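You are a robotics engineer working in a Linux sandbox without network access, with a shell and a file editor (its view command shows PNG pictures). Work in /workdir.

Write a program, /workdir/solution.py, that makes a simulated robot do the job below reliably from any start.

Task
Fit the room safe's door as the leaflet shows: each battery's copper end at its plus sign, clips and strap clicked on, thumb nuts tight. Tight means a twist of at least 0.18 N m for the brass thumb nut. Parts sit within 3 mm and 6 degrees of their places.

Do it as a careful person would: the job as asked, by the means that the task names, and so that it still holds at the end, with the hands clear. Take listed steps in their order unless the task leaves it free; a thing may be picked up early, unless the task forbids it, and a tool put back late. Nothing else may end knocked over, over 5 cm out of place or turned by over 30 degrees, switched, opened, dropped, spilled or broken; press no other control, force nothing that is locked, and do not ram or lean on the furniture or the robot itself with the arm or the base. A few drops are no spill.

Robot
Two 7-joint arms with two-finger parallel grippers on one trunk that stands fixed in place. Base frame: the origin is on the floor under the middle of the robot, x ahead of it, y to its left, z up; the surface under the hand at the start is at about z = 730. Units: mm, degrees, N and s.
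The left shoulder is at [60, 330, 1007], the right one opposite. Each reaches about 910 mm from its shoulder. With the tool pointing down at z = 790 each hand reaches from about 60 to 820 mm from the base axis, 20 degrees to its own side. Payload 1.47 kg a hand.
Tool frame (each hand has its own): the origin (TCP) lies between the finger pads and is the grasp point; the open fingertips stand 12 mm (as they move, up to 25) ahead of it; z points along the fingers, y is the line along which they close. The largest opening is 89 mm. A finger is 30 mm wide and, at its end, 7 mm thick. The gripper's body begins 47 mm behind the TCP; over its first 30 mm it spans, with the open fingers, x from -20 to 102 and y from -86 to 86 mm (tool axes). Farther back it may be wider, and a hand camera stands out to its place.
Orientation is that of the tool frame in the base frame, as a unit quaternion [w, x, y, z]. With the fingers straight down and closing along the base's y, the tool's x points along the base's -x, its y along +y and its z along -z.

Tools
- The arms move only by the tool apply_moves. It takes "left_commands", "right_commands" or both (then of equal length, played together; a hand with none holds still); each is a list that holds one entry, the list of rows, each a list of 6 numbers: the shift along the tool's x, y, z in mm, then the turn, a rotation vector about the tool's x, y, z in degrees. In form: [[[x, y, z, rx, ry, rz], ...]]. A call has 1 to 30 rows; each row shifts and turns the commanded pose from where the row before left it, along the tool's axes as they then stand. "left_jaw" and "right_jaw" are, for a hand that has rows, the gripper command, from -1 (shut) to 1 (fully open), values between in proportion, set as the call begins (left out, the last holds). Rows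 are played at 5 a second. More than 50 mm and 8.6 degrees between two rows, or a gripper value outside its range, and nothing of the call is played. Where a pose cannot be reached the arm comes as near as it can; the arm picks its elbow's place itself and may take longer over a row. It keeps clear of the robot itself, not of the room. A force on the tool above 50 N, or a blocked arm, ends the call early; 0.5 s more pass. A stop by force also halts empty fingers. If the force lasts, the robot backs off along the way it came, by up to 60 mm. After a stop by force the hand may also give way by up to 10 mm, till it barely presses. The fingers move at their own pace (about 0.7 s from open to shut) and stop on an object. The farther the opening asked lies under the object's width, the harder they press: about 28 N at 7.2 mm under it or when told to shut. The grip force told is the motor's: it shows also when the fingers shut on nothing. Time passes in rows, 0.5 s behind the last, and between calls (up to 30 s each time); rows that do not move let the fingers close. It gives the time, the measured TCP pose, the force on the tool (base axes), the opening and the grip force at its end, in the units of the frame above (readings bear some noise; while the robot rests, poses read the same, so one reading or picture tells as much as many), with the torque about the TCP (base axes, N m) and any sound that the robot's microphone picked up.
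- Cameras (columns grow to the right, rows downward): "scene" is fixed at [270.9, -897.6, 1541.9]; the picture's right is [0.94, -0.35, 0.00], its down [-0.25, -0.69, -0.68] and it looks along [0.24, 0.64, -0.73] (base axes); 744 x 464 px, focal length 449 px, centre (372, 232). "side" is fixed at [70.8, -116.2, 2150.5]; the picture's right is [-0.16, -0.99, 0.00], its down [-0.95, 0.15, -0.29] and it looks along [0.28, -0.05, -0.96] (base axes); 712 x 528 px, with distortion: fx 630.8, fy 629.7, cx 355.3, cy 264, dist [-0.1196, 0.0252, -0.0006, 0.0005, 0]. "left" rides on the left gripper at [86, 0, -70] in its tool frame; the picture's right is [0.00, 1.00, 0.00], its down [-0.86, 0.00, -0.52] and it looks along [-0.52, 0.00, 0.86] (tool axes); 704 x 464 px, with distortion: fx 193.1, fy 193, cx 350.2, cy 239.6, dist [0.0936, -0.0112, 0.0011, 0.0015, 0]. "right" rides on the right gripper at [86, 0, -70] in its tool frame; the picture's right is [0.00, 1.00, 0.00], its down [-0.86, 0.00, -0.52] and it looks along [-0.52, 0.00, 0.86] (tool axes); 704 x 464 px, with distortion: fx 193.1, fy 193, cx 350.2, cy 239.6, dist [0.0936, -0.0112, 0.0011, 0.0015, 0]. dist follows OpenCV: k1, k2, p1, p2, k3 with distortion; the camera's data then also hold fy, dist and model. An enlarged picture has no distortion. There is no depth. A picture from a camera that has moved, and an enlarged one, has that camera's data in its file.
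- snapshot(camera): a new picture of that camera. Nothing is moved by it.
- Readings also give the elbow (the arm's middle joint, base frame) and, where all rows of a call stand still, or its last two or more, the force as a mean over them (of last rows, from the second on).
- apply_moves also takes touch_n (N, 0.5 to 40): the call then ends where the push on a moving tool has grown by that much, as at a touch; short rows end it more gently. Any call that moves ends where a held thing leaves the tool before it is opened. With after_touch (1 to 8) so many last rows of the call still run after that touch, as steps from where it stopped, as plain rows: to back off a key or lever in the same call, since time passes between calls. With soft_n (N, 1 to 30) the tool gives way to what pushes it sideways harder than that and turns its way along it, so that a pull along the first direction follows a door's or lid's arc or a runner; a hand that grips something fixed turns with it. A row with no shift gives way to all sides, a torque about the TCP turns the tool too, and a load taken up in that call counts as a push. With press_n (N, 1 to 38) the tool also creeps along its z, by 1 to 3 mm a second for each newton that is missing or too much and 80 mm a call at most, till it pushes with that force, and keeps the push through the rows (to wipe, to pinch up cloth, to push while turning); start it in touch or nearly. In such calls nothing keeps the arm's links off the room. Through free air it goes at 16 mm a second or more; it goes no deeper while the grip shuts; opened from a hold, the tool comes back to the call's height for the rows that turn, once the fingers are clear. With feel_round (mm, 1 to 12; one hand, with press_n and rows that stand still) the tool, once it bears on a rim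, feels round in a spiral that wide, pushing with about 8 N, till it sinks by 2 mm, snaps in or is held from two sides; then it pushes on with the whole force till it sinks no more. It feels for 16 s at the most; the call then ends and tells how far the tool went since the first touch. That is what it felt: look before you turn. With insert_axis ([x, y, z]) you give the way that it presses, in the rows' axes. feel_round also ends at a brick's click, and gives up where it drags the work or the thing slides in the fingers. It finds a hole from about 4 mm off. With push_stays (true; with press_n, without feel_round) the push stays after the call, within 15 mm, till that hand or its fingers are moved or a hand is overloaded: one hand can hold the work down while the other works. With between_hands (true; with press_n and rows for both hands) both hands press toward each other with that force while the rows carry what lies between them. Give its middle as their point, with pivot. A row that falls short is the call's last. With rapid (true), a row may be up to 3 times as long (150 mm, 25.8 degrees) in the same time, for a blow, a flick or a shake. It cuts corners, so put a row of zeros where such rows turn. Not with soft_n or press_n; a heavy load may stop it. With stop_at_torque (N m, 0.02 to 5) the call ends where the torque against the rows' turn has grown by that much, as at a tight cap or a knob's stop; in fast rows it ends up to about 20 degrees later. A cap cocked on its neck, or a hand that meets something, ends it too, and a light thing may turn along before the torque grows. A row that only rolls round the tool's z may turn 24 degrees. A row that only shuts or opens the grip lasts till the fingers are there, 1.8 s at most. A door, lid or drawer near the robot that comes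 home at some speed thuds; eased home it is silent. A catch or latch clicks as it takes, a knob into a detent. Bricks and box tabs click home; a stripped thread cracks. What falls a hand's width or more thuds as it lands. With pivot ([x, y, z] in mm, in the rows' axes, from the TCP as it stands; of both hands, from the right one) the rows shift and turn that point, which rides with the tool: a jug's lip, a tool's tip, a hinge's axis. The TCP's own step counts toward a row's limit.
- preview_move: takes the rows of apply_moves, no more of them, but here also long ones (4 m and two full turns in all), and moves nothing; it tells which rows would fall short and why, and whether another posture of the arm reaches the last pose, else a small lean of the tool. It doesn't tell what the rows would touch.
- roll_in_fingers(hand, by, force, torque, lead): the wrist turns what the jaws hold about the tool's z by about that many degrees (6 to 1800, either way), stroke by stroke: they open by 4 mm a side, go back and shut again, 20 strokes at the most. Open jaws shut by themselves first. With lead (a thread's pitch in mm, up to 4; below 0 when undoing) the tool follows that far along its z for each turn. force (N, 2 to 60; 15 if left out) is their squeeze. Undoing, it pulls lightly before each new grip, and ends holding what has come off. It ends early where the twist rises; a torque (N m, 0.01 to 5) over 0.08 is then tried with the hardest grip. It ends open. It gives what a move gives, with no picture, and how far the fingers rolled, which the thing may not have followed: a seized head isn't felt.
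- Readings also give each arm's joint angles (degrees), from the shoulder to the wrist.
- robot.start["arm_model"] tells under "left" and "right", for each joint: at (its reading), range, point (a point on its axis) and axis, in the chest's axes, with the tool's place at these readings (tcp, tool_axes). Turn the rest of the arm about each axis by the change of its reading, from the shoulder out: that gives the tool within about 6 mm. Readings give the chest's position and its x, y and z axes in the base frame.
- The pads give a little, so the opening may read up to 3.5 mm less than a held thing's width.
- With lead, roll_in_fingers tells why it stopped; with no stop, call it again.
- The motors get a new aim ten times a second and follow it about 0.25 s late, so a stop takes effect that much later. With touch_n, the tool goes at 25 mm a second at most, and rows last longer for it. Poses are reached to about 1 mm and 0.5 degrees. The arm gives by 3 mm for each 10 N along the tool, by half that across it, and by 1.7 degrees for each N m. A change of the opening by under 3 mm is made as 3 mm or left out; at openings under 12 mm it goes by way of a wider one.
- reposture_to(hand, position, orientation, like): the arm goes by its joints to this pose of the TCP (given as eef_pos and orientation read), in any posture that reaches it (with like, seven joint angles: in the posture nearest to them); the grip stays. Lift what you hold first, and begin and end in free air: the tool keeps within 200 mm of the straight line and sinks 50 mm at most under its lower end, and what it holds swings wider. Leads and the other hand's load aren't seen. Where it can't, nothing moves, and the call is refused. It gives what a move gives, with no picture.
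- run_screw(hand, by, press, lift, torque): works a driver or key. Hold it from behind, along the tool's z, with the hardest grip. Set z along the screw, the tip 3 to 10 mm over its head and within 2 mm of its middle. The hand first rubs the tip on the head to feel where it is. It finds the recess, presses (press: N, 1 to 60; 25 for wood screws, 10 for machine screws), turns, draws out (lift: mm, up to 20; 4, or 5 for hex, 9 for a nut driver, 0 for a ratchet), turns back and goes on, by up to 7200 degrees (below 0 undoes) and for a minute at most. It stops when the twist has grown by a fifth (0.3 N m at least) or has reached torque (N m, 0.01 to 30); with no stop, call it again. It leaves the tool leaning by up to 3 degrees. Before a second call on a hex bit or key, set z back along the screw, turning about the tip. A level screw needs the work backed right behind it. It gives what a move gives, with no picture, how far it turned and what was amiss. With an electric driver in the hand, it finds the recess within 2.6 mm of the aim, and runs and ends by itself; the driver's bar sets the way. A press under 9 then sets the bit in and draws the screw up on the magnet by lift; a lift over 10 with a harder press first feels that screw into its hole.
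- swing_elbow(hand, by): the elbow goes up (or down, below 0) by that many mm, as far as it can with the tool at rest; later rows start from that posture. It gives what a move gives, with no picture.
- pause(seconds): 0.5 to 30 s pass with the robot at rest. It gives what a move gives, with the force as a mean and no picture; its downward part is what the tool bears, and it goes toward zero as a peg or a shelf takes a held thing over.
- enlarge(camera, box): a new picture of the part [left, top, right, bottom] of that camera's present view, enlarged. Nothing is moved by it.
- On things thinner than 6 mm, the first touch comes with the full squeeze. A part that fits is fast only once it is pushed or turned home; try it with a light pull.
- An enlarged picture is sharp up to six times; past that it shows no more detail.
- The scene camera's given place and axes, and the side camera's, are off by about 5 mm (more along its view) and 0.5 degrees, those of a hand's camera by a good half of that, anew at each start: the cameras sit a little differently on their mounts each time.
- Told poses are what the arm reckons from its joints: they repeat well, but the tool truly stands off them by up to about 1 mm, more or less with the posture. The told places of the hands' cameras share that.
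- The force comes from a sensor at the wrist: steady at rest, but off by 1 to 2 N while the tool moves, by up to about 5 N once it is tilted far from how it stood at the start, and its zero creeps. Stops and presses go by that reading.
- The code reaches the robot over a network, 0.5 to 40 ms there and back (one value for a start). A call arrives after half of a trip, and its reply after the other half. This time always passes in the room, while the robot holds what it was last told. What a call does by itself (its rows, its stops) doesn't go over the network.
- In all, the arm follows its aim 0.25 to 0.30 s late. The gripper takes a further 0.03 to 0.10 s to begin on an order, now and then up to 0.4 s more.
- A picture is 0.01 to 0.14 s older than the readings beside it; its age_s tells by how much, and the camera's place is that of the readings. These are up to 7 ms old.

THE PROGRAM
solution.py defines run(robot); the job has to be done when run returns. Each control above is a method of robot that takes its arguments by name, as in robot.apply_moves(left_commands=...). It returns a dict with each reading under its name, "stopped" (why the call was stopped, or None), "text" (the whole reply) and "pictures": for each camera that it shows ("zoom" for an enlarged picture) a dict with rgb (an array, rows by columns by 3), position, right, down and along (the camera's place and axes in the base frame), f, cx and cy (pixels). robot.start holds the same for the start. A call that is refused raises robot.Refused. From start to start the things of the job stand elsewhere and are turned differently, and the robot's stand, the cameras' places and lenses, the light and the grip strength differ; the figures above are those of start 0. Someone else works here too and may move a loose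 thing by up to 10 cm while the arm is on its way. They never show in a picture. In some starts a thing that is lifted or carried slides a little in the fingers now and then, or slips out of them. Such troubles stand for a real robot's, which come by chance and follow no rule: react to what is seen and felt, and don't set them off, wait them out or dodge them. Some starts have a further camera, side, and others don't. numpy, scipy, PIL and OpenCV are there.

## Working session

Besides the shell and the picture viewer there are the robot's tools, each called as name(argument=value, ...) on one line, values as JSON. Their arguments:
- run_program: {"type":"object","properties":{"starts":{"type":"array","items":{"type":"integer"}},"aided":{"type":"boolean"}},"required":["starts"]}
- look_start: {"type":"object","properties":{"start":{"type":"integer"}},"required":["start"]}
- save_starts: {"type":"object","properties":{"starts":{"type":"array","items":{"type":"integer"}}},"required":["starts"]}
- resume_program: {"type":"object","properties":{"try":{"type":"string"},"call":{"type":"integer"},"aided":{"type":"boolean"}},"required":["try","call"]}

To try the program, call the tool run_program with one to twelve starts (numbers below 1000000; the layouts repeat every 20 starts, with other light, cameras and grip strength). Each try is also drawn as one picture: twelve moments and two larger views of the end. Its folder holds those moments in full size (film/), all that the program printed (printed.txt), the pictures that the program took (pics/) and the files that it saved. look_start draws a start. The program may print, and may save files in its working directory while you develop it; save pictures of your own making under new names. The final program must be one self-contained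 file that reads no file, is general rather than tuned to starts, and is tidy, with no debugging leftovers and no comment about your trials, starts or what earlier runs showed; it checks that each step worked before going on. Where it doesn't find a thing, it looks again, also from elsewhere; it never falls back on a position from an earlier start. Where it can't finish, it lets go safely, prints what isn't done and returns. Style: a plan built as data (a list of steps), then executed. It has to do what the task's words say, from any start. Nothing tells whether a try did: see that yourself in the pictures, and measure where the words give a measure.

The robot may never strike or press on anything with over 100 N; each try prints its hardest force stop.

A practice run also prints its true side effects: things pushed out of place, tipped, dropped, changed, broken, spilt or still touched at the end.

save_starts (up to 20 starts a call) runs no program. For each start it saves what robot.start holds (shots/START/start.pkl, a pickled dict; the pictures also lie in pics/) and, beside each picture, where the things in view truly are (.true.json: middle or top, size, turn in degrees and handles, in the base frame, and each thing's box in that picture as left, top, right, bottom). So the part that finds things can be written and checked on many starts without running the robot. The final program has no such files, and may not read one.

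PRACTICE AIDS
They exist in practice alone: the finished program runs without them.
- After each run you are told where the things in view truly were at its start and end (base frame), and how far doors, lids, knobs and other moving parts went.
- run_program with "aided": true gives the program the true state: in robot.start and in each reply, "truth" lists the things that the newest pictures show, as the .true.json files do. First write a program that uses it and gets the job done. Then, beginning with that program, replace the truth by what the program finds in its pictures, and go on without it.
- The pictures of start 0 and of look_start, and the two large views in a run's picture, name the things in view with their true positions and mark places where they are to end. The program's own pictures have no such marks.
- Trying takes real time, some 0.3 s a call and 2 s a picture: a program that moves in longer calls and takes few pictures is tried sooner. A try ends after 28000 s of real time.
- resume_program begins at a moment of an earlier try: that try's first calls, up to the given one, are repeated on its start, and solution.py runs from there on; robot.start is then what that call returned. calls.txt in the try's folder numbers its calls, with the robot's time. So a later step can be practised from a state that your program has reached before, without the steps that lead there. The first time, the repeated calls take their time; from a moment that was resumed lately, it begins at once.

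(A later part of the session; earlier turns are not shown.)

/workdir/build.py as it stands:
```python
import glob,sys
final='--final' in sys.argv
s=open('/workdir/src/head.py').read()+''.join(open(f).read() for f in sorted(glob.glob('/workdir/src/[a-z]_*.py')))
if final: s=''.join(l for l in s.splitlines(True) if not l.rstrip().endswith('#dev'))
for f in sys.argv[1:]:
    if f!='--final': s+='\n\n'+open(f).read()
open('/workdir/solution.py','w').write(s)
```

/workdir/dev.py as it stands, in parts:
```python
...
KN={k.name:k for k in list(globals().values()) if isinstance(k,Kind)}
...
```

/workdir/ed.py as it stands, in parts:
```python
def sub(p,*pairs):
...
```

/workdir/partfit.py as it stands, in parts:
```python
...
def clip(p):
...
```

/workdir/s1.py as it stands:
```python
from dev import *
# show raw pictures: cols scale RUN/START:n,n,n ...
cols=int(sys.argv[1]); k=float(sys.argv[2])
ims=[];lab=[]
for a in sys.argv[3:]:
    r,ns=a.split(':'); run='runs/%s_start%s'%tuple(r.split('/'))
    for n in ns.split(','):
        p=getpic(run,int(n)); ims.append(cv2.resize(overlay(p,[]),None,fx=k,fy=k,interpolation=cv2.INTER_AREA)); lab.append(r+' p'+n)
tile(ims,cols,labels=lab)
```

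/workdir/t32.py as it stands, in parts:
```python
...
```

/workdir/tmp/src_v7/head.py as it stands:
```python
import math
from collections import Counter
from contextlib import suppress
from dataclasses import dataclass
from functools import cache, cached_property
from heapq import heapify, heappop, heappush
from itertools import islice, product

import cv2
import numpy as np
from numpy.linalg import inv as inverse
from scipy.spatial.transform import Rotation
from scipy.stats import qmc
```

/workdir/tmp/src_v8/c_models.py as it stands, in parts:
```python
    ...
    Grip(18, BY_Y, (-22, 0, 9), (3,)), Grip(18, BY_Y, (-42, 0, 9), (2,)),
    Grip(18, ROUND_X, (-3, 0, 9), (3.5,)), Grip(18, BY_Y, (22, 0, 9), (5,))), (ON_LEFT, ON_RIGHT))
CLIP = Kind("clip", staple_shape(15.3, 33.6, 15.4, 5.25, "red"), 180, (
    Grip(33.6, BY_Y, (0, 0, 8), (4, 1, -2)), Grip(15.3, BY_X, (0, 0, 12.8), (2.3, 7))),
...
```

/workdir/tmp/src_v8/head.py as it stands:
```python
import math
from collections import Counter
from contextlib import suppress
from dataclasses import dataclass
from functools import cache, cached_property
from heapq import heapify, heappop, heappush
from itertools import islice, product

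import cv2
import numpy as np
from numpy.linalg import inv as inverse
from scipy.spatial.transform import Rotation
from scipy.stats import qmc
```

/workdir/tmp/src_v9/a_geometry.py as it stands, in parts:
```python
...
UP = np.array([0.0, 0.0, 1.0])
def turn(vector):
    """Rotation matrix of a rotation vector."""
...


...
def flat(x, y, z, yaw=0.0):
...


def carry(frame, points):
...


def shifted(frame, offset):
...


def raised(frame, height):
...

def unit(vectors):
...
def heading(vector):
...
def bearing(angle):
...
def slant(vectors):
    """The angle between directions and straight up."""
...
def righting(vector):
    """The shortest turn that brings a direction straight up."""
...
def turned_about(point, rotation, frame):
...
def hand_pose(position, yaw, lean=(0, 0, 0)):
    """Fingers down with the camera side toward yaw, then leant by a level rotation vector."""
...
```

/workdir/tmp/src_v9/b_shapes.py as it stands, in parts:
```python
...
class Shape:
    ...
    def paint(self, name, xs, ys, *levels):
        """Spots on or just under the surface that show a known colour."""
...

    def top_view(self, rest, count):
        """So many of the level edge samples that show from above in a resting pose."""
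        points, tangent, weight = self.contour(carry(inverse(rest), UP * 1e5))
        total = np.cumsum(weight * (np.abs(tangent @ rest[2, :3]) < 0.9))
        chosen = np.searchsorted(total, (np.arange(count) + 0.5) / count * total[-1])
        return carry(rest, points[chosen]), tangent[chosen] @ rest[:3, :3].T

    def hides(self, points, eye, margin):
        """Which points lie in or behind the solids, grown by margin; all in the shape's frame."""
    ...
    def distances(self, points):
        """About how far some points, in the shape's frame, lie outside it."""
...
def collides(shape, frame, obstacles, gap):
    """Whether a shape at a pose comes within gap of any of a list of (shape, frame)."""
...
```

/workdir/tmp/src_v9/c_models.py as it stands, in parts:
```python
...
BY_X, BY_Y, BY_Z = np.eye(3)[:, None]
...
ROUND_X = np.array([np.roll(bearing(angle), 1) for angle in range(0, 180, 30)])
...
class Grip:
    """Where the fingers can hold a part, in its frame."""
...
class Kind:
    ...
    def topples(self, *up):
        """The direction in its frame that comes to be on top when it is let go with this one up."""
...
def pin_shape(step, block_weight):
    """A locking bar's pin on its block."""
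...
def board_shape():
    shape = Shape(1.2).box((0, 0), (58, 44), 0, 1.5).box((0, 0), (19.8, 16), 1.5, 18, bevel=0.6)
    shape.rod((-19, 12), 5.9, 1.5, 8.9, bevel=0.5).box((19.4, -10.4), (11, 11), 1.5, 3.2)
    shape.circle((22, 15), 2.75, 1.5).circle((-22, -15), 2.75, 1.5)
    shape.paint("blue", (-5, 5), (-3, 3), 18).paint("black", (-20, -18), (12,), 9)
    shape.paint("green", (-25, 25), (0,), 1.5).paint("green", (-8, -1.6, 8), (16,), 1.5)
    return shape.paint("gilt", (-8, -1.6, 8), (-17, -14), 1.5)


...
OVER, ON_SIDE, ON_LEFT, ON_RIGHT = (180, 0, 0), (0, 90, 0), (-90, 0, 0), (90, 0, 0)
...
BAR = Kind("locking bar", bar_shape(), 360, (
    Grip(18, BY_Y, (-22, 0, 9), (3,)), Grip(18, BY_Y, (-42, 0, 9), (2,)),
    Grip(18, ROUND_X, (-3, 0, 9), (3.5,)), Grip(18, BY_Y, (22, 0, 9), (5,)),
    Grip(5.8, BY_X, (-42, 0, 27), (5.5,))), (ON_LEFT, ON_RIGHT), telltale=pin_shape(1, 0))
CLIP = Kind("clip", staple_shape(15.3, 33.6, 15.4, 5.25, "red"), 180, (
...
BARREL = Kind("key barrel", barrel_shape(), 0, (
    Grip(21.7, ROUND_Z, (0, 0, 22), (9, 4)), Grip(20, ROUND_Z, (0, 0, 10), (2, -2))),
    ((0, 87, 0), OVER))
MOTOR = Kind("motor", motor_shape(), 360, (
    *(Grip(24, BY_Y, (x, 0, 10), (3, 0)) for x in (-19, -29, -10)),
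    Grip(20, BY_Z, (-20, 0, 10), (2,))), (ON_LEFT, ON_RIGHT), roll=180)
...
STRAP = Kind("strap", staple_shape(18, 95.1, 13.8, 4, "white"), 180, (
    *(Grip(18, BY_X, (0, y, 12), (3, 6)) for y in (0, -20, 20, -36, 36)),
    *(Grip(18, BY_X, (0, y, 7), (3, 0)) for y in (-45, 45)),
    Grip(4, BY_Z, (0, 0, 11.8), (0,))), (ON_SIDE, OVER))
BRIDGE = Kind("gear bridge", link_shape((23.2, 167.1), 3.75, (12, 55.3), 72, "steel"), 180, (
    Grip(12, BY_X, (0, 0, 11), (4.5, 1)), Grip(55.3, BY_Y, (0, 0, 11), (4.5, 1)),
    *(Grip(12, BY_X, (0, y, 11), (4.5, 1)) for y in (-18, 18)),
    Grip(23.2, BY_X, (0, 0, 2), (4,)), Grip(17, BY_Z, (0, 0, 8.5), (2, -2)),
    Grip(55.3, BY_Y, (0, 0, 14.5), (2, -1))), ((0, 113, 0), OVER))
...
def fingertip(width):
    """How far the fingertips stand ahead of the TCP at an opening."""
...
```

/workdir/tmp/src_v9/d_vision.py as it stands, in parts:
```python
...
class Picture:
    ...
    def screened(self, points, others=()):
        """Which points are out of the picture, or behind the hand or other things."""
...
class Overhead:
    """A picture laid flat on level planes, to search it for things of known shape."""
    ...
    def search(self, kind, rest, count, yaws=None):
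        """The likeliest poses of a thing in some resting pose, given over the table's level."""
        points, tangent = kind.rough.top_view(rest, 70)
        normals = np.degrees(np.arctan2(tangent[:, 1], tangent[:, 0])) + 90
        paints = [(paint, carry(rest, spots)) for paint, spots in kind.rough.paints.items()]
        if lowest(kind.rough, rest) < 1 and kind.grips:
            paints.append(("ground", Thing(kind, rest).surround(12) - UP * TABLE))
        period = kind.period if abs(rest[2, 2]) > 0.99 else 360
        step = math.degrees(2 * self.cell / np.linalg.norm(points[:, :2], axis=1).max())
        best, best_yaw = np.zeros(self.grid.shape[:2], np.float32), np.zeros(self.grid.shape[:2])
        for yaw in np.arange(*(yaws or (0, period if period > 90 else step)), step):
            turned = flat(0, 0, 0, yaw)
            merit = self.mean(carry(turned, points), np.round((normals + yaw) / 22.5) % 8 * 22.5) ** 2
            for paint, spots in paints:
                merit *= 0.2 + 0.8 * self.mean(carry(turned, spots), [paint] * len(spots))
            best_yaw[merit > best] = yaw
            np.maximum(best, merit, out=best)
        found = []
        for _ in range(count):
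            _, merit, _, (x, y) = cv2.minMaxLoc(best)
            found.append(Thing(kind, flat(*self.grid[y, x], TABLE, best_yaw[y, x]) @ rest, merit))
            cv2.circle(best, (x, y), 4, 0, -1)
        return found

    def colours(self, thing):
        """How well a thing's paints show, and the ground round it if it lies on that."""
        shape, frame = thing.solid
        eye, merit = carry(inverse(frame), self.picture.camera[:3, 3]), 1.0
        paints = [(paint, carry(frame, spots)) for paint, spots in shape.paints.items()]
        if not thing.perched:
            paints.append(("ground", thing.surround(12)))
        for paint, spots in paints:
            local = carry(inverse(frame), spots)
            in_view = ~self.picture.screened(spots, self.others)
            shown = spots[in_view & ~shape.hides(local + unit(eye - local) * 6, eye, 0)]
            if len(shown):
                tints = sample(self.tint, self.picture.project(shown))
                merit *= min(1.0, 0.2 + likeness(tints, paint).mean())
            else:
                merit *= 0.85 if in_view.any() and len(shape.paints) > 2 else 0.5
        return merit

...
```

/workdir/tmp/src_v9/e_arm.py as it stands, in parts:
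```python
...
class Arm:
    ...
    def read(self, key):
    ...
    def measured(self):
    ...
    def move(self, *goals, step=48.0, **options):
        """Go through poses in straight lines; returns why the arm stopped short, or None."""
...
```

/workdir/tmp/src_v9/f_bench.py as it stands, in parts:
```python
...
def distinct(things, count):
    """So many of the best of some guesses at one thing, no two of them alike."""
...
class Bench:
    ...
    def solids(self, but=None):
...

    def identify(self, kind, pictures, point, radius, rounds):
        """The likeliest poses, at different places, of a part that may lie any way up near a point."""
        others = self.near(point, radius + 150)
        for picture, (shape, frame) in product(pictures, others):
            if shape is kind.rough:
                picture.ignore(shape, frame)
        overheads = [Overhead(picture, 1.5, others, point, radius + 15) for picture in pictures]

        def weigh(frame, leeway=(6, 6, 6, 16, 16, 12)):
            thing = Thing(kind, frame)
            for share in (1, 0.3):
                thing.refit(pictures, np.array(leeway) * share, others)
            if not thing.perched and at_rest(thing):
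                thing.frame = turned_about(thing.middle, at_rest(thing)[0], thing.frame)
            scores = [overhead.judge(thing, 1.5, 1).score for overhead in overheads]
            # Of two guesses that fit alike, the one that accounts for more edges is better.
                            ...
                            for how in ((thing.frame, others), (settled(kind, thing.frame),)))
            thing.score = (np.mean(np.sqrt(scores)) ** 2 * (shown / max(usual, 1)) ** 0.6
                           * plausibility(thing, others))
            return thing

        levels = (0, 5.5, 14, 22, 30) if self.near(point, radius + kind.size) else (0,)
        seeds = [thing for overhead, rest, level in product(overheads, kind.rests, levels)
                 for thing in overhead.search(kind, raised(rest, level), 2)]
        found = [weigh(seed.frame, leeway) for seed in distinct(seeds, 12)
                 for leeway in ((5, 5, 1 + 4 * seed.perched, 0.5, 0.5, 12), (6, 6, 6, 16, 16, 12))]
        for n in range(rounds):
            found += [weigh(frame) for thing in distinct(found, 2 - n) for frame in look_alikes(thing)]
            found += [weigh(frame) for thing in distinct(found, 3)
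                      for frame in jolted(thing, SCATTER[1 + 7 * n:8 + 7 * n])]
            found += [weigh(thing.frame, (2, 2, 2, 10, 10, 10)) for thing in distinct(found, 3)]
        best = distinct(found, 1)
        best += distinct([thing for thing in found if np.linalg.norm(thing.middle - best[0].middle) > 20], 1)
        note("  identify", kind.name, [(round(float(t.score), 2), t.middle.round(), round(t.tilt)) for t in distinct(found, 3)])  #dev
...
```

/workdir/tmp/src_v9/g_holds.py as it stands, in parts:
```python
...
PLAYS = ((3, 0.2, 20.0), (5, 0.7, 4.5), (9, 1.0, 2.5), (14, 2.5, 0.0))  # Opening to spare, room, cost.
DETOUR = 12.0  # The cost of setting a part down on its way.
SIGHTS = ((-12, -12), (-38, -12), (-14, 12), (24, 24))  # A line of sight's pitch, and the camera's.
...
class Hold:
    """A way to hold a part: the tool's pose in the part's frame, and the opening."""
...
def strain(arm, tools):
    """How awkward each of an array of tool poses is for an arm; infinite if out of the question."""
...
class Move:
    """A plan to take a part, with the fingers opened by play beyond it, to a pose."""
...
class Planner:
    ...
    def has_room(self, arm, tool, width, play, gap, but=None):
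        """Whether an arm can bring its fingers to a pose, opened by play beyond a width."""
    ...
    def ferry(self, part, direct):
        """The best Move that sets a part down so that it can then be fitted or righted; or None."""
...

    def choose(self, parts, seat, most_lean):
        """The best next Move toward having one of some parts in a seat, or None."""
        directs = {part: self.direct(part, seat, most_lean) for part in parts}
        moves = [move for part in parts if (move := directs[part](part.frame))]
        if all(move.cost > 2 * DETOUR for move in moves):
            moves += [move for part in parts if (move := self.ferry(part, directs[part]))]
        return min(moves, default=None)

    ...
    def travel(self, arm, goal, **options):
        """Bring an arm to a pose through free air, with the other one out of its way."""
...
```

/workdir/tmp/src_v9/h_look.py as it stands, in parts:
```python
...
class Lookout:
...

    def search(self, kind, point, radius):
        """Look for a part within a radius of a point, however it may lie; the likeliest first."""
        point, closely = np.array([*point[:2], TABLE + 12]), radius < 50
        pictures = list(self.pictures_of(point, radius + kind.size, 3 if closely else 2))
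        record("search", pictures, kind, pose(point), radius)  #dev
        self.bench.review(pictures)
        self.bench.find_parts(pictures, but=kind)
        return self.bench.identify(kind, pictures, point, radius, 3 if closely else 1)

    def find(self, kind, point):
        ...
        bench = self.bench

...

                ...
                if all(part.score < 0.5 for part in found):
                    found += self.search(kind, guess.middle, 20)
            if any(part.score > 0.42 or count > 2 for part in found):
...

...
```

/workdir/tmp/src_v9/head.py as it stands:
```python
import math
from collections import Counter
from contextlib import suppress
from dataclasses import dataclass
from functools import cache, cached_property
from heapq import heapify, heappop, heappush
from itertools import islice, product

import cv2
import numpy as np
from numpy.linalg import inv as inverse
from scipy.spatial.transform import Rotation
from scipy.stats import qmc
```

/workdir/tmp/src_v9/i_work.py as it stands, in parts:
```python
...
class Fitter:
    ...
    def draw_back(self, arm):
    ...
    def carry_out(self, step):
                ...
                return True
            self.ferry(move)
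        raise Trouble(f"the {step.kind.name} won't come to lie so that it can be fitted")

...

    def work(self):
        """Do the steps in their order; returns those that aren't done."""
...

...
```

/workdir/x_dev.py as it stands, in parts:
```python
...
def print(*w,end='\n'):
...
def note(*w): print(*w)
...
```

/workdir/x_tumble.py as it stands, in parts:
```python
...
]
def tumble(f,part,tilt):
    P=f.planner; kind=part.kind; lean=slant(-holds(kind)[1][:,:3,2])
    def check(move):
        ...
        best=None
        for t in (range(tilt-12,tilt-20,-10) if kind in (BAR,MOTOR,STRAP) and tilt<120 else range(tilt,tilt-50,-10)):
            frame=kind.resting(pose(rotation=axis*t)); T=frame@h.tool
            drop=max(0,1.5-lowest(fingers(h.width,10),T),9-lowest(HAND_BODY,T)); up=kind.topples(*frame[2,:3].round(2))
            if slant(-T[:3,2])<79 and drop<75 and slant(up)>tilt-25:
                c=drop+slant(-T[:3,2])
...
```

View /workdir/tmp/m.png

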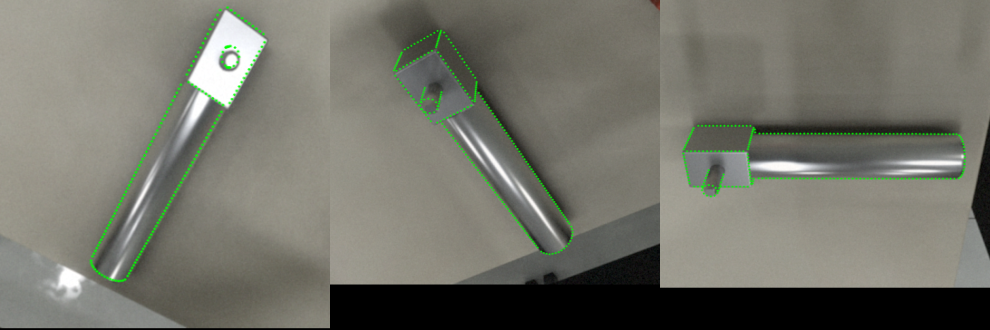

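```bash
cd /workdir && sed -n '/^def hand_pose/,/^def yaw_and/p;/^def turned_about/,/^$/p;/^def righting/,/^$/p' src/a_geometry.py && python - <<'E'
from ed import *
sub('c_models.py',
'''Grip(18, ROUND_X, (-3, 0, 9), (3.5,)), Grip(18, BY_Y, (22, 0, 9), (5,)),
    Grip(5.8, BY_X, (-42, 0, 27), (5.5,))), (ON_LEFT, ON_RIGHT), telltale=pin_shape(1, 0))''',
'''Grip(18, ROUND_X, (-3, 0, 9), (3.5,)), Grip(18, BY_Y, (22, 0, 9), (5,))),
    (ON_LEFT, ON_RIGHT), telltale=pin_shape(1, 0))''',
'''shape.paint("green", (-25, 25), (0,), 1.5).paint("green", (-8, -1.6, 8), (16,), 1.5)''',
'''shape.paint("green", (-25, 25), (0,), 0.75).paint("green", (-8, -1.6, 8), (16,), 0.75)''')
sub('b_shapes.py',
'''    def top_view(self''','''    def shown(self, spots, eye):
        """Which of some spots, on or just under the surface, an eye sees; all in the shape's frame."""
        cover = np.clip(0.7 - 3 * self.distances(spots), 0.7, 6)
        return ~self.hides(spots + unit(eye - spots) * cover[:, None], eye, 0)

    def top_view(self''')
sub('d_vision.py',
'''        paints = [(paint, carry(rest, spots)) for paint, spots in kind.rough.paints.items()]
''','''        paints = [(paint, carry(rest, spots)) for paint, spots in kind.rough.paints.items()
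                  if kind.rough.shown(spots, rest[2, :3] * 1e5).any()]
''',
'''            local = carry(inverse(frame), spots)
            in_view = ~self.picture.screened(spots, self.others)
            shown = spots[in_view & ~shape.hides(local + unit(eye - local) * 6, eye, 0)]
''','''            in_view = ~self.picture.screened(spots, self.others)
            shown = spots[in_view & shape.shown(carry(inverse(frame), spots), eye)]
''',
'merit *= 0.85 if in_view.any()','merit *= 0.95 if in_view.any()')
sub('f_bench.py',
'''    def identify(self, kind, pictures, point, radius, rounds):''','''    def identify(self, kind, pictures, point, radius, rounds, guesses=()):''',
'''        overheads = [Overhead(picture, 1.5, others, point, radius + 15) for picture in pictures]
''','''        reach = max(radius, kind.size + radius / 4) + 15
        overheads = [Overhead(picture, 1.5, others, point, reach) for picture in pictures]
''',
'for seed in distinct(seeds, 12)\n','for seed in [*guesses, *distinct(seeds, 12)]\n')
sub('h_look.py',
'def search(self, kind, point, radius):','def search(self, kind, point, radius, guesses=()):',
'3 if closely else 1)','3 if closely else 1, guesses)',
'self.search(kind, guess.middle, 20)','self.search(kind, guess.middle, 20, [guess])')
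sub('g_holds.py',
'''    def choose(self, parts, seat, most_lean):''','''    def stroke(self, part):
        """The best Move that rolls a bar from its side upright, under the shut fingertips; or None."""
        if part.kind is not BAR or part.perched or abs(part.tilt - 90) > 10:
            return None
        way, moves = bearing(heading(-part.frame[:3, 2])), []
        goal = shifted(turned_about(carry(part.frame, (0, 0, 9)), righting(-way), part.frame), way * 18)
        for arm, x, back in product(self.arms, (35, 15), (0, 180)):
            tool = hand_pose(carry(part.frame, (x, 0, 9)) + UP * (9 + fingertip(0)) - way * 7, heading(way) + back)
            cost = strain(arm, tool) - x / 10 + 100 * sum(hold.width == 0 for hold in self.tried)
            if math.isfinite(cost) and all(self.has_room(arm, there, 0, 0, 2, part)
                                           for there in (tool, shifted(tool, way * STROKE))):
                moves.append(Move(cost, arm, part, Hold(BAR, inverse(part.frame) @ tool, 0, 0, True), goal=goal))
        return None if collides(BAR.rough, goal, self.bench.solids(part), 2) else min(moves, default=None)

    def choose(self, parts, seat, most_lean):''',
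'''        moves = [move for part in parts if (move := directs[part](part.frame))]
''','''        moves = [move for part in parts if (move := self.stroke(part) or directs[part](part.frame))]
''',
'''DETOUR = 12.0''','''STROKE = 29.0  # Fingertips that go so far across a locking bar roll it by a quarter turn.
DETOUR = 12.0''')
sub('i_work.py',
'''            self.ferry(move)
        raise''','''            (self.ferry if move.hold.width else self.roll_over)(move)
        raise''',
'''    def work(self):''','''    def roll_over(self, move):
        """Press on a part with the shut fingertips and roll it along the table."""
        arm, part, tool = move.arm, move.part, move.part.frame @ move.hold.tool
        self.bench.loose.remove(part)
        self.planner.tried.append(move.hold)
        self.last_seen = part.middle
        self.planner.travel(arm, raised(tool, 45), width=0)
        if arm.move(raised(tool, 6), raised(tool, -5), step=4, touch_n=4) and arm.aim[2, 3] < tool[2, 3] + 4:
            pressed, way = raised(arm.aim, -2), bearing(heading(-part.frame[:3, 2]))
            arm.move(pressed, shifted(pressed, way * STROKE), step=2)
        note("  rolled", arm.measured()[:3, 3] - tool[:3, 3], arm.read("contact_force"))  #dev
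        self.draw_back(arm)

    def work(self):''')
E
python build.py; OMP_NUM_THREADS=1 python t32.py;  OMP_NUM_THREADS=1 python s4.py 023/1:25,78 023/2:62 | cut -c1-200; OMP_NUM_THREADS=1 python t27.py | tail -2
```

```text
def righting(vector):
    """The shortest turn that brings a direction straight up."""
    return unit(np.cross(vector, UP)) * slant(vector)

def turned_about(point, rotation, frame):
    return pose(point, rotation) @ shifted(frame, -point)

def hand_pose(position, yaw, lean=(0, 0, 0)):
    """Fingers down with the camera side toward yaw, then leant by a level rotation vector."""
    return pose(position, lean) @ flat(0, 0, 0, yaw) @ FINGERS_DOWN


def lean_toward(direction, angle):
    """The lean that swings the fingertips toward a compass direction."""
    return bearing(direction - 90) * angle


def yaw_and_lean(tool):
023/1:25 seed 0.095 [ 290. -411.  730.] fit 0.32 [ 291. -408.  742.] 5 col [1.0, 0.75, 0.49] tell [0.31, 0.37, 0.49] shows [1.0, 0.93, 0.99] ratio 1.00 pl 0.5
023/1:25 seed 0.116 [ 287. -405.  730.] fit 0.35 [ 291. -406.  745.] 2 col [0.96, 0.95, 0.6] tell [0.31, 0.75, 0.6] shows [0.99, 0.88, 0.98] ratio 0.99 pl 1.0
023/1:25 seed 0.105 [ 290. -405.  730.] fit 0.35 [ 291. -406.  745.] 1 col [0.96, 0.98, 0.6] tell [0.32, 0.75, 0.59] shows [0.99, 0.88, 0.98] ratio 0.99 pl 1.0
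[ 315.72 -406.    742.  ] 20
023/2:62 seed 0.234 [432. 112. 748.] fit 0.68 [431. 111. 739.] 179 col [0.86, 0.86] tell [1.0, 1.0] shows [1.0, 1.0] ratio 0.52 pl 1.0
023/2:62 seed 0.257 [432. 110. 748.] fit 0.68 [431. 111. 739.] 179 col [0.86, 0.86] tell [1.0, 1.0] shows [1.0, 1.0] ratio 0.51 pl 1.0
023/1:25 32s  locking bar [(0.59, ([ 315., -406.,  745.]), 0), (0.28, ([ 309., -406.,  745.]), 0), (0.28, ([ 316., -406.,  733.]), 179)]
023/1:78 34s  locking bar [(0.6, ([ 315., -406.,  744.]), 0), (0.3, ([ 309., -406.,  744.]), 0), (0.23, ([ 316., -407.,  745.]), 0)]
023/2:62 15s  circuit board [(0.62, ([431., 111., 739.]), 180), (0.62, ([431., 111., 739.]), 180), (0.3, ([441., 107., 740.]), 180)]
('ferry', 'right', 0, 90, 0.0, np.float64(-2.0), array([ 275., -523.,  731.]), 'tilt', np.float64(0.0), 'ends', np.float64(3.0), 'pick', np.float64(0.0), 'put', np.float64(90.0)) 0.13300180435180664
[14, 16, 22, 24, 30, 32]
```

```bash
cd /workdir && python - <<'E'
s=open('x_tumble.py').read()
i=s.index('def tumble')
s='''JOBS=[
 [('first locking bar',90),('second locking bar',90),('first clip',160),('second clip',160)],
 [('first locking bar',90),('key barrel',110),('circuit board',125),('first thumb nut',110)],
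 [('first locking bar',90),('yoke',150),('motor',90),('battery strap',150)],
 [('first locking bar',90),('small gear',110),('large gear',120),('gear bridge',125)],
]
'''+s[i:]
s=s.replace("if kind in (BAR,MOTOR,STRAP) and tilt<120 else range(tilt,tilt-50,-10)","if kind in (BAR,MOTOR,STRAP) and tilt<120 else range(tilt,tilt-70,-10)").replace("slant(up)>tilt-25","slant(up)>min(tilt-25,80 if kind in (BARREL,BRIDGE) else 180)")
open('x_tumble.py','w').write(s)
E
python build.py x_dev.py x_tumble.py
```

```text
(no output)
```

run_program(starts=[4,5,6,7,8,9])

```text
start 4: the program ran to its end; ended at 814 s after 300 calls; force stops 0; side effects: none; picture: runs/024_start4/film.png
truly, at the start (base frame, mm): safe door middle [478.0, -225.0, 750.0], turned -84.0 degrees; locking bar middle [407.0, -493.0, 745.0], turned -168.0 degrees; locking bar middle [598.0, -569.0, 745.0], turned 118.0 degrees; yoke middle [439.0, -644.0, 738.0], turned -96.0 degrees; large gear middle [461.0, 44.0, 738.0], turned -77.0 degrees; small gear middle [336.0, -91.0, 738.0], turned -78.0 degrees; worm motor middle [659.0, 179.0, 740.0], turned 109.0 degrees; circuit board middle [369.0, 114.0, 739.0], turned -78.0 degrees; key barrel middle [444.0, 236.0, 743.0], turned -45.0 degrees; double-a battery middle [529.0, 74.0, 743.0], turned -97.0 degrees; double-a battery middle [459.0, -18.0, 737.0], turned -156.0 degrees; double-a battery middle [624.0, -23.0, 737.0], turned 20.0 degrees; double-a battery middle [721.0, 48.0, 737.0], turned 16.0 degrees; gear bridge middle [647.0, -175.0, 738.0], turned -11.0 degrees; guide clip middle [479.0, -549.0, 737.0], turned -56.0 degrees; guide clip middle [551.0, -487.0, 737.0], turned -105.0 degrees
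truly, at the end (base frame, mm): safe door middle [478.0, -225.0, 750.0], turned -84.0 degrees; locking bar middle [538.0, -338.0, 754.0], turned -84.0 degrees; locking bar middle [443.0, -348.0, 754.0], turned -84.0 degrees; yoke middle [439.0, -644.0, 738.0], turned -96.0 degrees; large gear middle [461.0, 44.0, 738.0], turned -77.0 degrees; small gear middle [336.0, -91.0, 738.0], turned -78.0 degrees; worm motor middle [659.0, 179.0, 740.0], turned 109.0 degrees; circuit board middle [369.0, 114.0, 739.0], turned -78.0 degrees; key barrel middle [444.0, 236.0, 743.0], turned -45.0 degrees; double-a battery middle [529.0, 74.0, 743.0], turned -97.0 degrees; double-a battery middle [459.0, -18.0, 737.0], turned -156.0 degrees; double-a battery middle [624.0, -23.0, 737.0], turned 20.0 degrees; double-a battery middle [721.0, 48.0, 737.0], turned 16.0 degrees; gear bridge middle [647.0, -175.0, 738.0], turned -11.0 degrees; guide clip middle [443.0, -358.0, 755.0], turned 95.0 degrees; guide clip middle [539.0, -348.0, 755.0], turned 96.0 degrees
The safe's door is fitted.

start 5: the program ran to its end; ended at 831 s after 280 calls; force stops 0; side effects: none; picture: runs/024_start5/film.png
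truly, at the start (base frame, mm): safe door middle [443.0, -283.0, 750.0], turned 106.0 degrees; locking bar middle [701.0, -540.0, 745.0], turned -20.0 degrees; locking bar middle [373.0, -558.0, 745.0], turned 73.0 degrees; yoke middle [473.0, -606.0, 738.0], turned 39.0 degrees; large gear middle [630.0, -257.0, 738.0], turned 1.0 degrees; small gear middle [735.0, 1.0, 738.0], turned -24.0 degrees; worm motor middle [397.0, 201.0, 740.0], turned -15.0 degrees; circuit board middle [546.0, 163.0, 739.0], turned -91.0 degrees; key barrel middle [421.0, -9.0, 743.0], turned 89.0 degrees; double-a battery middle [466.0, -75.0, 737.0], turned -180.0 degrees; double-a battery middle [504.0, 11.0, 743.0], turned -98.0 degrees; double-a battery middle [623.0, -117.0, 737.0], turned 13.0 degrees; double-a battery middle [633.0, 0.0, 737.0], turned -105.0 degrees; gear bridge middle [560.0, -578.0, 738.0], turned -1.0 degrees; guide clip middle [352.0, -652.0, 737.0], turned -149.0 degrees; guide clip middle [438.0, -707.0, 737.0], turned 136.0 degrees
truly, at the end (base frame, mm): safe door middle [442.0, -282.0, 750.0], turned 106.0 degrees; locking bar middle [364.0, -182.0, 754.0], turned 106.0 degrees; locking bar middle [373.0, -558.0, 745.0], turned 73.0 degrees; yoke middle [473.0, -606.0, 738.0], turned 39.0 degrees; large gear middle [630.0, -257.0, 738.0], turned 1.0 degrees; small gear middle [735.0, 1.0, 738.0], turned -24.0 degrees; worm motor middle [397.0, 201.0, 740.0], turned -15.0 degrees; circuit board middle [499.0, -296.0, 750.0], turned 106.0 degrees; key barrel middle [386.0, -347.0, 748.0], turned 77.0 degrees; double-a battery middle [466.0, -75.0, 737.0], turned -180.0 degrees; double-a battery middle [504.0, 11.0, 743.0], turned -98.0 degrees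; double-a battery middle [623.0, -117.0, 737.0], turned 13.0 degrees; double-a battery middle [633.0, 0.0, 737.0], turned -105.0 degrees; gear bridge middle [560.0, -578.0, 738.0], turned -1.0 degrees; guide clip middle [352.0, -652.0, 737.0], turned -149.0 degrees; guide clip middle [438.0, -707.0, 737.0], turned 136.0 degrees
The safe's door is fitted.

start 6: the program ran to its end; ended at 1188 s after 426 calls; force stops 0; side effects: none; picture: runs/024_start6/film.png
truly, at the start (base frame, mm): safe door middle [393.0, -159.0, 750.0], turned -90.0 degrees; locking bar middle [238.0, -215.0, 745.0], turned 88.0 degrees; locking bar middle [547.0, -524.0, 745.0], turned -79.0 degrees; yoke middle [300.0, -428.0, 738.0], turned -163.0 degrees; large gear middle [247.0, -29.0, 738.0], turned 110.0 degrees; small gear middle [342.0, 118.0, 738.0], turned -16.0 degrees; worm motor middle [364.0, 239.0, 740.0], turned -171.0 degrees; circuit board middle [272.0, 248.0, 739.0], turned -115.0 degrees; key barrel middle [229.0, -114.0, 743.0], turned -126.0 degrees; double-a battery middle [259.0, 151.0, 737.0], turned -134.0 degrees; double-a battery middle [499.0, 51.0, 737.0], turned -7.0 degrees; double-a battery middle [635.0, 141.0, 737.0], turned 89.0 degrees; double-a battery middle [543.0, -1.0, 737.0], turned 55.0 degrees; gear bridge middle [395.0, -469.0, 738.0], turned 2.0 degrees; guide clip middle [326.0, -534.0, 737.0], turned -28.0 degrees; guide clip middle [353.0, -604.0, 737.0], turned 179.0 degrees
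truly, at the end (base frame, mm): safe door middle [393.0, -159.0, 750.0], turned -90.0 degrees; locking bar middle [441.0, -278.0, 754.0], turned -90.0 degrees; locking bar middle [547.0, -524.0, 745.0], turned -79.0 degrees; yoke middle [393.0, -237.0, 760.0], turned 90.0 degrees; large gear middle [247.0, -29.0, 738.0], turned 110.0 degrees; small gear middle [342.0, 118.0, 738.0], turned -16.0 degrees; worm motor middle [426.0, -156.0, 745.0], turned -90.0 degrees; circuit board middle [272.0, 248.0, 739.0], turned -115.0 degrees; key barrel middle [229.0, -114.0, 743.0], turned -126.0 degrees; double-a battery middle [259.0, 151.0, 737.0], turned -134.0 degrees; double-a battery middle [499.0, 51.0, 737.0], turned -7.0 degrees; double-a battery middle [635.0, 141.0, 737.0], turned 89.0 degrees; double-a battery middle [543.0, -1.0, 737.0], turned 55.0 degrees; gear bridge middle [395.0, -470.0, 738.0], turned 2.0 degrees; guide clip middle [326.0, -534.0, 737.0], turned -28.0 degrees; guide clip middle [353.0, -604.0, 737.0], turned 179.0 degrees
The safe's door is fitted.

start 7: the program ran to its end; ended at 1017 s after 368 calls; force stops 0; side effects: none; picture: runs/024_start7/film.png
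truly, at the start (base frame, mm): safe door middle [440.0, -299.0, 750.0], turned 89.0 degrees; locking bar middle [363.0, -571.0, 745.0], turned -45.0 degrees; locking bar middle [319.0, -767.0, 745.0], turned -57.0 degrees; yoke middle [272.0, -412.0, 738.0], turned -5.0 degrees; large gear middle [342.0, -62.0, 738.0], turned -39.0 degrees; small gear middle [500.0, 110.0, 738.0], turned 113.0 degrees; worm motor middle [745.0, -15.0, 740.0], turned 50.0 degrees; circuit board middle [395.0, 67.0, 739.0], turned 27.0 degrees; key barrel middle [304.0, -280.0, 743.0], turned -101.0 degrees; double-a battery middle [409.0, -71.0, 737.0], turned 95.0 degrees; double-a battery middle [507.0, -24.0, 743.0], turned -101.0 degrees; double-a battery middle [502.0, -101.0, 737.0], turned -167.0 degrees; double-a battery middle [594.0, -105.0, 737.0], turned -1.0 degrees; gear bridge middle [443.0, -597.0, 738.0], turned 2.0 degrees; guide clip middle [283.0, -575.0, 737.0], turned -144.0 degrees; guide clip middle [545.0, -717.0, 737.0], turned 108.0 degrees
truly, at the end (base frame, mm): safe door middle [440.0, -299.0, 750.0], turned 89.0 degrees; locking bar middle [395.0, -179.0, 754.0], turned 89.0 degrees; locking bar middle [319.0, -767.0, 745.0], turned -57.0 degrees; yoke middle [272.0, -412.0, 738.0], turned -5.0 degrees; large gear middle [437.0, -274.0, 745.0], turned 20.0 degrees; small gear middle [474.0, -274.0, 745.0], turned 38.0 degrees; worm motor middle [745.0, -15.0, 740.0], turned 50.0 degrees; circuit board middle [395.0, 67.0, 739.0], turned 27.0 degrees; key barrel middle [304.0, -280.0, 743.0], turned -101.0 degrees; double-a battery middle [409.0, -71.0, 737.0], turned 95.0 degrees; double-a battery middle [507.0, -24.0, 743.0], turned -101.0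 degrees; double-a battery middle [502.0, -101.0, 737.0], turned -167.0 degrees; double-a battery middle [594.0, -105.0, 737.0], turned -1.0 degrees; gear bridge middle [441.0, -274.0, 765.0], turned 89.0 degrees; guide clip middle [283.0, -575.0, 737.0], turned -144.0 degrees; guide clip middle [545.0, -717.0, 737.0], turned 108.0 degrees
The safe's door is fitted.

start 8: the program ran to its end; ended at 704 s after 308 calls; force stops 0; side effects: none; picture: runs/024_start8/film.png
truly, at the start (base frame, mm): safe door middle [390.0, -336.0, 750.0], turned 15.0 degrees; locking bar middle [341.0, -769.0, 745.0], turned -59.0 degrees; locking bar middle [266.0, -562.0, 745.0], turned -88.0 degrees; yoke middle [415.0, -579.0, 738.0], turned 86.0 degrees; large gear middle [322.0, -47.0, 738.0], turned -70.0 degrees; small gear middle [305.0, -139.0, 738.0], turned 180.0 degrees; worm motor middle [341.0, 71.0, 740.0], turned 103.0 degrees; circuit board middle [469.0, 129.0, 739.0], turned 28.0 degrees; key barrel middle [571.0, 134.0, 743.0], turned 21.0 degrees; double-a battery middle [424.0, -47.0, 743.0], turned -90.0 degrees; double-a battery middle [418.0, -132.0, 737.0], turned -97.0 degrees; double-a battery middle [563.0, -129.0, 737.0], turned 67.0 degrees; double-a battery middle [501.0, -122.0, 737.0], turned 14.0 degrees; gear bridge middle [499.0, -748.0, 738.0], turned -89.0 degrees; guide clip middle [240.0, -790.0, 737.0], turned -67.0 degrees; guide clip middle [319.0, -654.0, 737.0], turned -133.0 degrees
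truly, at the end (base frame, mm): safe door middle [390.0, -336.0, 750.0], turned 15.0 degrees; locking bar middle [518.0, -351.0, 754.0], turned 15.0 degrees; locking bar middle [492.0, -259.0, 754.0], turned 15.0 degrees; yoke middle [415.0, -579.0, 738.0], turned 86.0 degrees; large gear middle [322.0, -47.0, 738.0], turned -70.0 degrees; small gear middle [305.0, -139.0, 738.0], turned 180.0 degrees; worm motor middle [341.0, 71.0, 740.0], turned 103.0 degrees; circuit board middle [469.0, 129.0, 739.0], turned 28.0 degrees; key barrel middle [571.0, 134.0, 743.0], turned 21.0 degrees; double-a battery middle [424.0, -47.0, 743.0], turned -90.0 degrees; double-a battery middle [418.0, -132.0, 737.0], turned -97.0 degrees; double-a battery middle [563.0, -129.0, 737.0], turned 67.0 degrees; double-a battery middle [501.0, -122.0, 737.0], turned 14.0 degrees; gear bridge middle [499.0, -748.0, 738.0], turned -89.0 degrees; guide clip middle [527.0, -349.0, 755.0], turned 15.0 degrees; guide clip middle [502.0, -256.0, 755.0], turned -165.0 degrees
The safe's door is fitted.

start 9: the program ran to its end; ended at 1217 s after 391 calls; force stops 0; side effects: none; picture: runs/024_start9/film.png
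truly, at the start (base frame, mm): safe door middle [487.0, -172.0, 750.0], turned -89.0 degrees; locking bar middle [360.0, -279.0, 745.0], turned 93.0 degrees; locking bar middle [471.0, -523.0, 745.0], turned 46.0 degrees; yoke middle [582.0, -547.0, 738.0], turned 174.0 degrees; large gear middle [636.0, -67.0, 738.0], turned -171.0 degrees; small gear middle [574.0, 276.0, 738.0], turned 32.0 degrees; worm motor middle [345.0, -40.0, 740.0], turned 104.0 degrees; circuit board middle [353.0, 61.0, 739.0], turned -10.0 degrees; key barrel middle [368.0, 271.0, 743.0], turned 142.0 degrees; double-a battery middle [481.0, 127.0, 737.0], turned 57.0 degrees; double-a battery middle [417.0, 149.0, 737.0], turned 117.0 degrees; double-a battery middle [684.0, 194.0, 737.0], turned 173.0 degrees; double-a battery middle [735.0, 175.0, 737.0], turned 87.0 degrees; gear bridge middle [759.0, -507.0, 738.0], turned 59.0 degrees; guide clip middle [503.0, -639.0, 737.0], turned 0.0 degrees; guide clip middle [336.0, -571.0, 737.0], turned -174.0 degrees
truly, at the end (base frame, mm): safe door middle [487.0, -172.0, 750.0], turned -89.0 degrees; locking bar middle [537.0, -291.0, 754.0], turned -89.0 degrees; locking bar middle [471.0, -523.0, 745.0], turned 46.0 degrees; yoke middle [582.0, -547.0, 738.0], turned 174.0 degrees; large gear middle [636.0, -67.0, 738.0], turned -171.0 degrees; small gear middle [574.0, 276.0, 738.0], turned 32.0 degrees; worm motor middle [345.0, -40.0, 740.0], turned 104.0 degrees; circuit board middle [382.0, 29.0, 742.0], turned 127.0 degrees; key barrel middle [558.0, -125.0, 748.0], turned -74.0 degrees; double-a battery middle [481.0, 127.0, 737.0], turned 57.0 degrees; double-a battery middle [417.0, 149.0, 737.0], turned 117.0 degrees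; double-a battery middle [684.0, 194.0, 737.0], turned 173.0 degrees; double-a battery middle [735.0, 175.0, 737.0], turned 87.0 degrees; gear bridge middle [759.0, -507.0, 738.0], turned 59.0 degrees; guide clip middle [503.0, -639.0, 737.0], turned 0.0 degrees; guide clip middle [336.0, -571.0, 737.0], turned -174.0 degrees
Not done: circuit board
```

```bash
cd /workdir && for s in 4 5 6 7 8 9; do echo "== $s"; sed 's/ *\[p[0-9]*\]//g' runs/024_start$s/notes.txt | grep -E "TUMBLE|FOUND|ferry|rolled|GIVE|^[a-z0-9 ]+: |unwind" | sed -E 's/\[[^]]*\]//g' | cut -c1-110; done
```

```text
== 4
TUMBLE locking bar right 18 0 tilt 78.0 drop 44
FOUND locking bar 0.62  tilt 90
 ferry right 0 90 0.0 -2.5  0.0 pick 0.0 put 90.0
  rolled  
FOUND locking bar 0.65  tilt 0
TUMBLE locking bar right 18 0 tilt 78.0 drop 44
second locking bar: the locking bar isn't where it was
FOUND locking bar 0.66  tilt 0
TUMBLE clip right 15.3 40 tilt 110.0 drop 27
FOUND clip 0.72  tilt 180
 ferry right 33.6 150 14 410.6  100.0 pick 30.0 put 50.0
FOUND clip 0.65  tilt 90
 ferry right 33.6 60 14 78.1  10.0 pick 30.0 put 50.0
FOUND clip 0.81  tilt 0
TUMBLE clip right 15.3 40 tilt 110.0 drop 4
second clip: the right arm didn't get there (stopped in row 25 (right hand): the held thing left the tool; the
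FOUND clip 0.74  tilt 180
 ferry right 33.6 150 14 411.2  100.0 pick 30.0 put 50.0
FOUND clip 0.63  tilt 90
 ferry right 33.6 70 14 78.4  15.0 pick 20.0 put 55.0
FOUND clip 0.8  tilt 0
== 5
TUMBLE locking bar right 18 0 tilt 78.0 drop 44
FOUND locking bar 0.66  tilt 90
 ferry right 0 90 0.0 -2.4  0.0 pick 0.0 put 90.0
  rolled  
FOUND locking bar 0.7  tilt 0
TUMBLE key barrel left 21.7 50 tilt 50.0 drop 0
FOUND key barrel 0.71  tilt 87
 ferry right 21.7 50 14 64.3  0.0 pick 37.0 put 50.0
TUMBLE circuit board right 16 50 tilt 85.0 drop 0
FOUND circuit board 0.68  tilt 180
 ferry right 44 120 14 362.3  72.0 pick 60.0 put 48.0
FOUND circuit board 0.86  tilt 0
TUMBLE thumb nut right 25.2 50 tilt 70.0 drop 0
FOUND thumb nut 0.59  tilt 90
 ferry right 25.2 70 14 73.0  15.0 pick 20.0 put 55.0
FOUND thumb nut 0.75  tilt 0
== 6
TUMBLE locking bar left 18 10 tilt 78.0 drop 45
first locking bar: the locking bar isn't where it was
FOUND locking bar 0.63  tilt 0
TUMBLE yoke right 14 50 tilt 90.0 drop 0
FOUND yoke 0.79  tilt 10
yoke: the yoke doesn't look seated
TUMBLE motor left 24 0 tilt 78.0 drop 44
FOUND motor 0.51  tilt 90
 ferry left 20 90 14 163.1  37.0 pick 30.0 put 53.0
FOUND motor 0.5  tilt 90
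 ferry right 20 90 14 162.0  37.0 pick 30.0 put 53.0
FOUND motor 0.42  tilt 90
 ferry left 20 90 14 161.5  37.0 pick 30.0 put 53.0
FOUND motor 0.47  tilt 90
 ferry left 20 90 9 168.0  37.0 pick 30.0 put 53.0
FOUND motor 0.52  tilt 0
TUMBLE strap right 18 50 tilt 100.0 drop 1
FOUND strap 0.54  tilt 180
 ferry right 18 120 14 210.2  57.0 pick 60.0 put 63.0
FOUND strap 0.67  tilt 0
== 7
TUMBLE locking bar right 18 0 tilt 78.0 drop 44
FOUND locking bar 0.65  tilt 90
 ferry right 0 90 0.0 -2.0  0.0 pick 0.0 put 90.0
  rolled  
FOUND locking bar 0.68  tilt 0
TUMBLE small gear right 25.6 50 tilt 70.0 drop 0
  unwind   
small gear: the right arm didn't get there (out of reach)
FOUND small gear 0.32  tilt 121
 ferry left 25.6 100 14 107.2  45.0 pick 21.0 put 55.0
FOUND small gear 0.66  tilt 0
small gear: the fingers didn't close on the small gear
FOUND small gear 0.69  tilt 0
TUMBLE large gear left 47.45 60 tilt 110.0 drop 28
  unwind   
large gear: reposture_to was refused (it found no way there; nothing moved)
FOUND large gear 0.62  tilt 0
TUMBLE gear bridge right 55.3 50 tilt 75.0 drop 0
FOUND gear bridge 0.58  tilt 113
 ferry right 55.3 100 3 136.0  45.0 pick 13.0 put 55.0
FOUND gear bridge 0.74  tilt 0
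== 8
TUMBLE locking bar right 18 0 tilt 78.0 drop 44
FOUND locking bar 0.68  tilt 0
TUMBLE locking bar right 18 0 tilt 78.0 drop 44
FOUND locking bar 0.65  tilt 90
 ferry right 0 90 0.0 -2.3  0.0 pick 0.0 put 90.0
  rolled  
FOUND locking bar 0.63  tilt 0
TUMBLE clip right 15.3 40 tilt 110.0 drop 8
FOUND clip 0.7  tilt 180
 ferry right 33.6 150 14 411.0  100.0 pick 30.0 put 50.0
FOUND clip 0.71  tilt 90
 ferry right 33.6 60 14 74.3  5.0 pick 30.0 put 55.0
FOUND clip 0.76  tilt 0
TUMBLE clip right 15.3 40 tilt 110.0 drop 4
FOUND clip 0.72  tilt 180
 ferry right 33.6 150 14 410.5  100.0 pick 30.0 put 50.0
FOUND clip 0.78  tilt 90
 ferry right 33.6 60 14 74.2  5.0 pick 30.0 put 55.0
FOUND clip 0.79  tilt 0
== 9
TUMBLE locking bar right 18 0 tilt 78.0 drop 44
first locking bar: the locking bar isn't where it was
FOUND locking bar 0.68  tilt 0
TUMBLE key barrel right 21.7 50 tilt 50.0 drop 0
FOUND key barrel 0.77  tilt 87
 ferry left 21.7 50 14 64.1  0.0 pick 37.0 put 50.0
TUMBLE circuit board left 16 50 tilt 85.0 drop 0
circuit board: no circuit board is to be found
circuit board: no circuit board is to be found
GIVE UP circuit board
TUMBLE thumb nut right 25.2 50 tilt 70.0 drop 0
FOUND thumb nut 0.65  tilt 90
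 ferry right 25.2 60 5 75.5  5.0 pick 30.0 put 55.0
FOUND thumb nut 0.75  tilt 0
```

```bash
cd /workdir; cp -r src tmp/src_v10; grep -A9 "TUMBLE circuit" runs/024_start9/notes.txt | cut -c1-200 | tail -6; n=$(grep -A6 "TUMBLE circuit" runs/024_start9/notes.txt | grep -m1 identify | grep -o "p[0-9]*" | head -1 | tr -d p); echo $n; python s1.py 2 0.8 024/9:$n,$((n+1))
```

```text
  [p43]  load 0.72 0.75 0.82 0 [0. 0. 0.] [ 0.  0. -0.] 15.9
  [p44]  [p45]  identify circuit board [(0.25, array([469., -54., 747.]), 173), (0.24, array([467., -58., 751.]), 170), (0.24, array([469., -57., 747.]), 175)]
  [p46]  [p47]  [p48]  [p49]  [p50]  [p51]survey [('door', array([ 486., -173.]), 0.71), ('leaflet', array([ 802., -182.]), 0.79), ('battery rack', array([629., 104.]), 0.67), ('thumb nut', array([ 47
  [p52]  [p53]  [p54]  identify circuit board [(0.19, array([ 710., -729.,  739.]), 180), (0.18, array([ 710., -717.,  738.]), 180), (0.17, array([ 710., -718.,  738.]), 180)]
  [p55]  [p56]  identify circuit board [(0.24, array([472., -72., 744.]), 173), (0.24, array([501., -72., 752.]), 177), (0.23, array([500., -72., 750.]), 153)]
  [p57]  [p58]  identify circuit board [(0.2, array([ 556., -290.,  762.]), 165), (0.2, array([ 560., -293.,  755.]), 141), (0.2, array([ 556., -290.,  761.]), 173)]
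44
```

View /workdir/tmp/m.png

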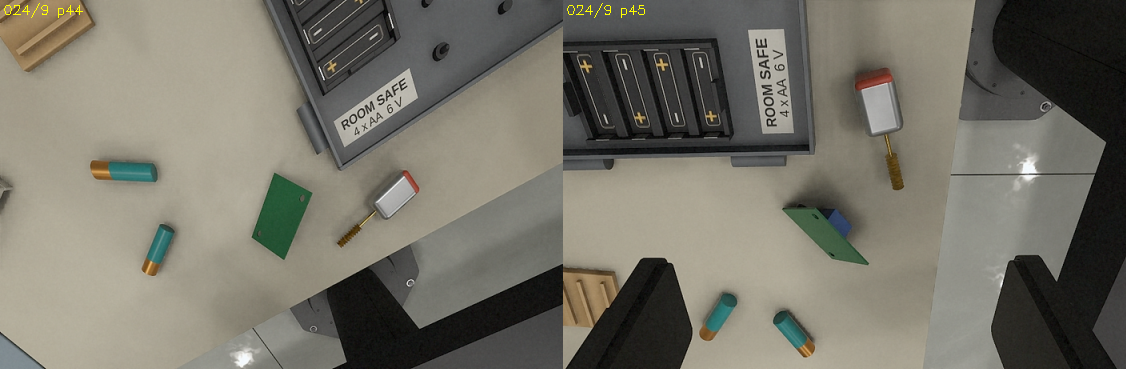

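```bash
cd /workdir && python build.py && cat > t34.py <<'E'
from dev import *
r=np.random.default_rng(0); U=unit(r.normal(size=(400,3)))
for k in KN.values():
    if not k.falls: continue
    ends=[]
    for u in U:
        v=k.topples(*k.topples(*u.round(2)))
        if k.period<90: v=np.array([np.hypot(*v[:2]),0,v[2]])
        for e in ends:
            if e[0]@v>0.99: e[1]+=1; break
        else: ends.append([v,1])
    out=[]
    for v,n in sorted(ends,key=lambda e:-e[1]):
        listed=any(max((flat(0,0,0,a)[:3,:3]@rest[2,:3])@v for a in np.arange(0,360,k.period if k.period>90 else 5))>0.995 for rest in k.rests)
        if n>=6: out.append('%s%d%% %s'%('' if listed else 'NEW ',n/4,righting(v).round()))
    print(k.name,'; '.join(out))
E
OMP_NUM_THREADS=1 python t34.py
```

```text
locking bar 36% [90.  0. -0.]; 32% [-90.   0.   0.]; 23% [ 0.  0. -0.]; NEW 3% [-49.   3.   0.]; NEW 3% [49.  3. -0.]
clip 34% [  63. -169.    0.]; 23% [ 0. 90. -0.]; 17% [  0. -90.   0.]; 13% [ 0.  0. -0.]; 6% [-90.   0.   0.]; 5% [90.  0. -0.]
yoke 41% [ 0.  0. -0.]; 25% [  0. 106.  -0.]; 16% [167.  66.  -0.]; 16% [   0. -106.    0.]
key barrel 79% [  0. -88.   0.]; 10% [   0. -180.    0.]; 9% [ 0. -0.  0.]
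motor 31% [ 0.  0. -0.]; NEW 29% [-102. -148.    0.]; 18% [-90.  -0.   0.]; 17% [90.  0. -0.]; NEW 4% [  0. -90.   0.]
small gear 36% [  0. -90.   0.]; 29% [ 0. -0.  0.]; NEW 27% [   0. -130.    0.]; 7% [   0. -180.    0.]
large gear 40% [   0. -180.    0.]; 39% [ 0. -0.  0.]; 20% [  0. -90.   0.]
circuit board 42% [ 0.  0. -0.]; 32% [-45. 174.   0.]; NEW 13% [-137.    1.    0.]; NEW 11% [130.   0.  -0.]
strap 42% [-58. 170.   0.]; 23% [ 0. 90. -0.]; 19% [ 0.  0. -0.]; 13% [  0. -90.   0.]
gear bridge 44% [ 0.  0. -0.]; 26% [  0. 114.  -0.]; 15% [  -0. -113.    0.]; 13% [153. -95.   0.]
thumb nut 37% [  0. -90.   0.]; 34% [ 0. -0.  0.]; 28% [   0. -180.    0.]
```

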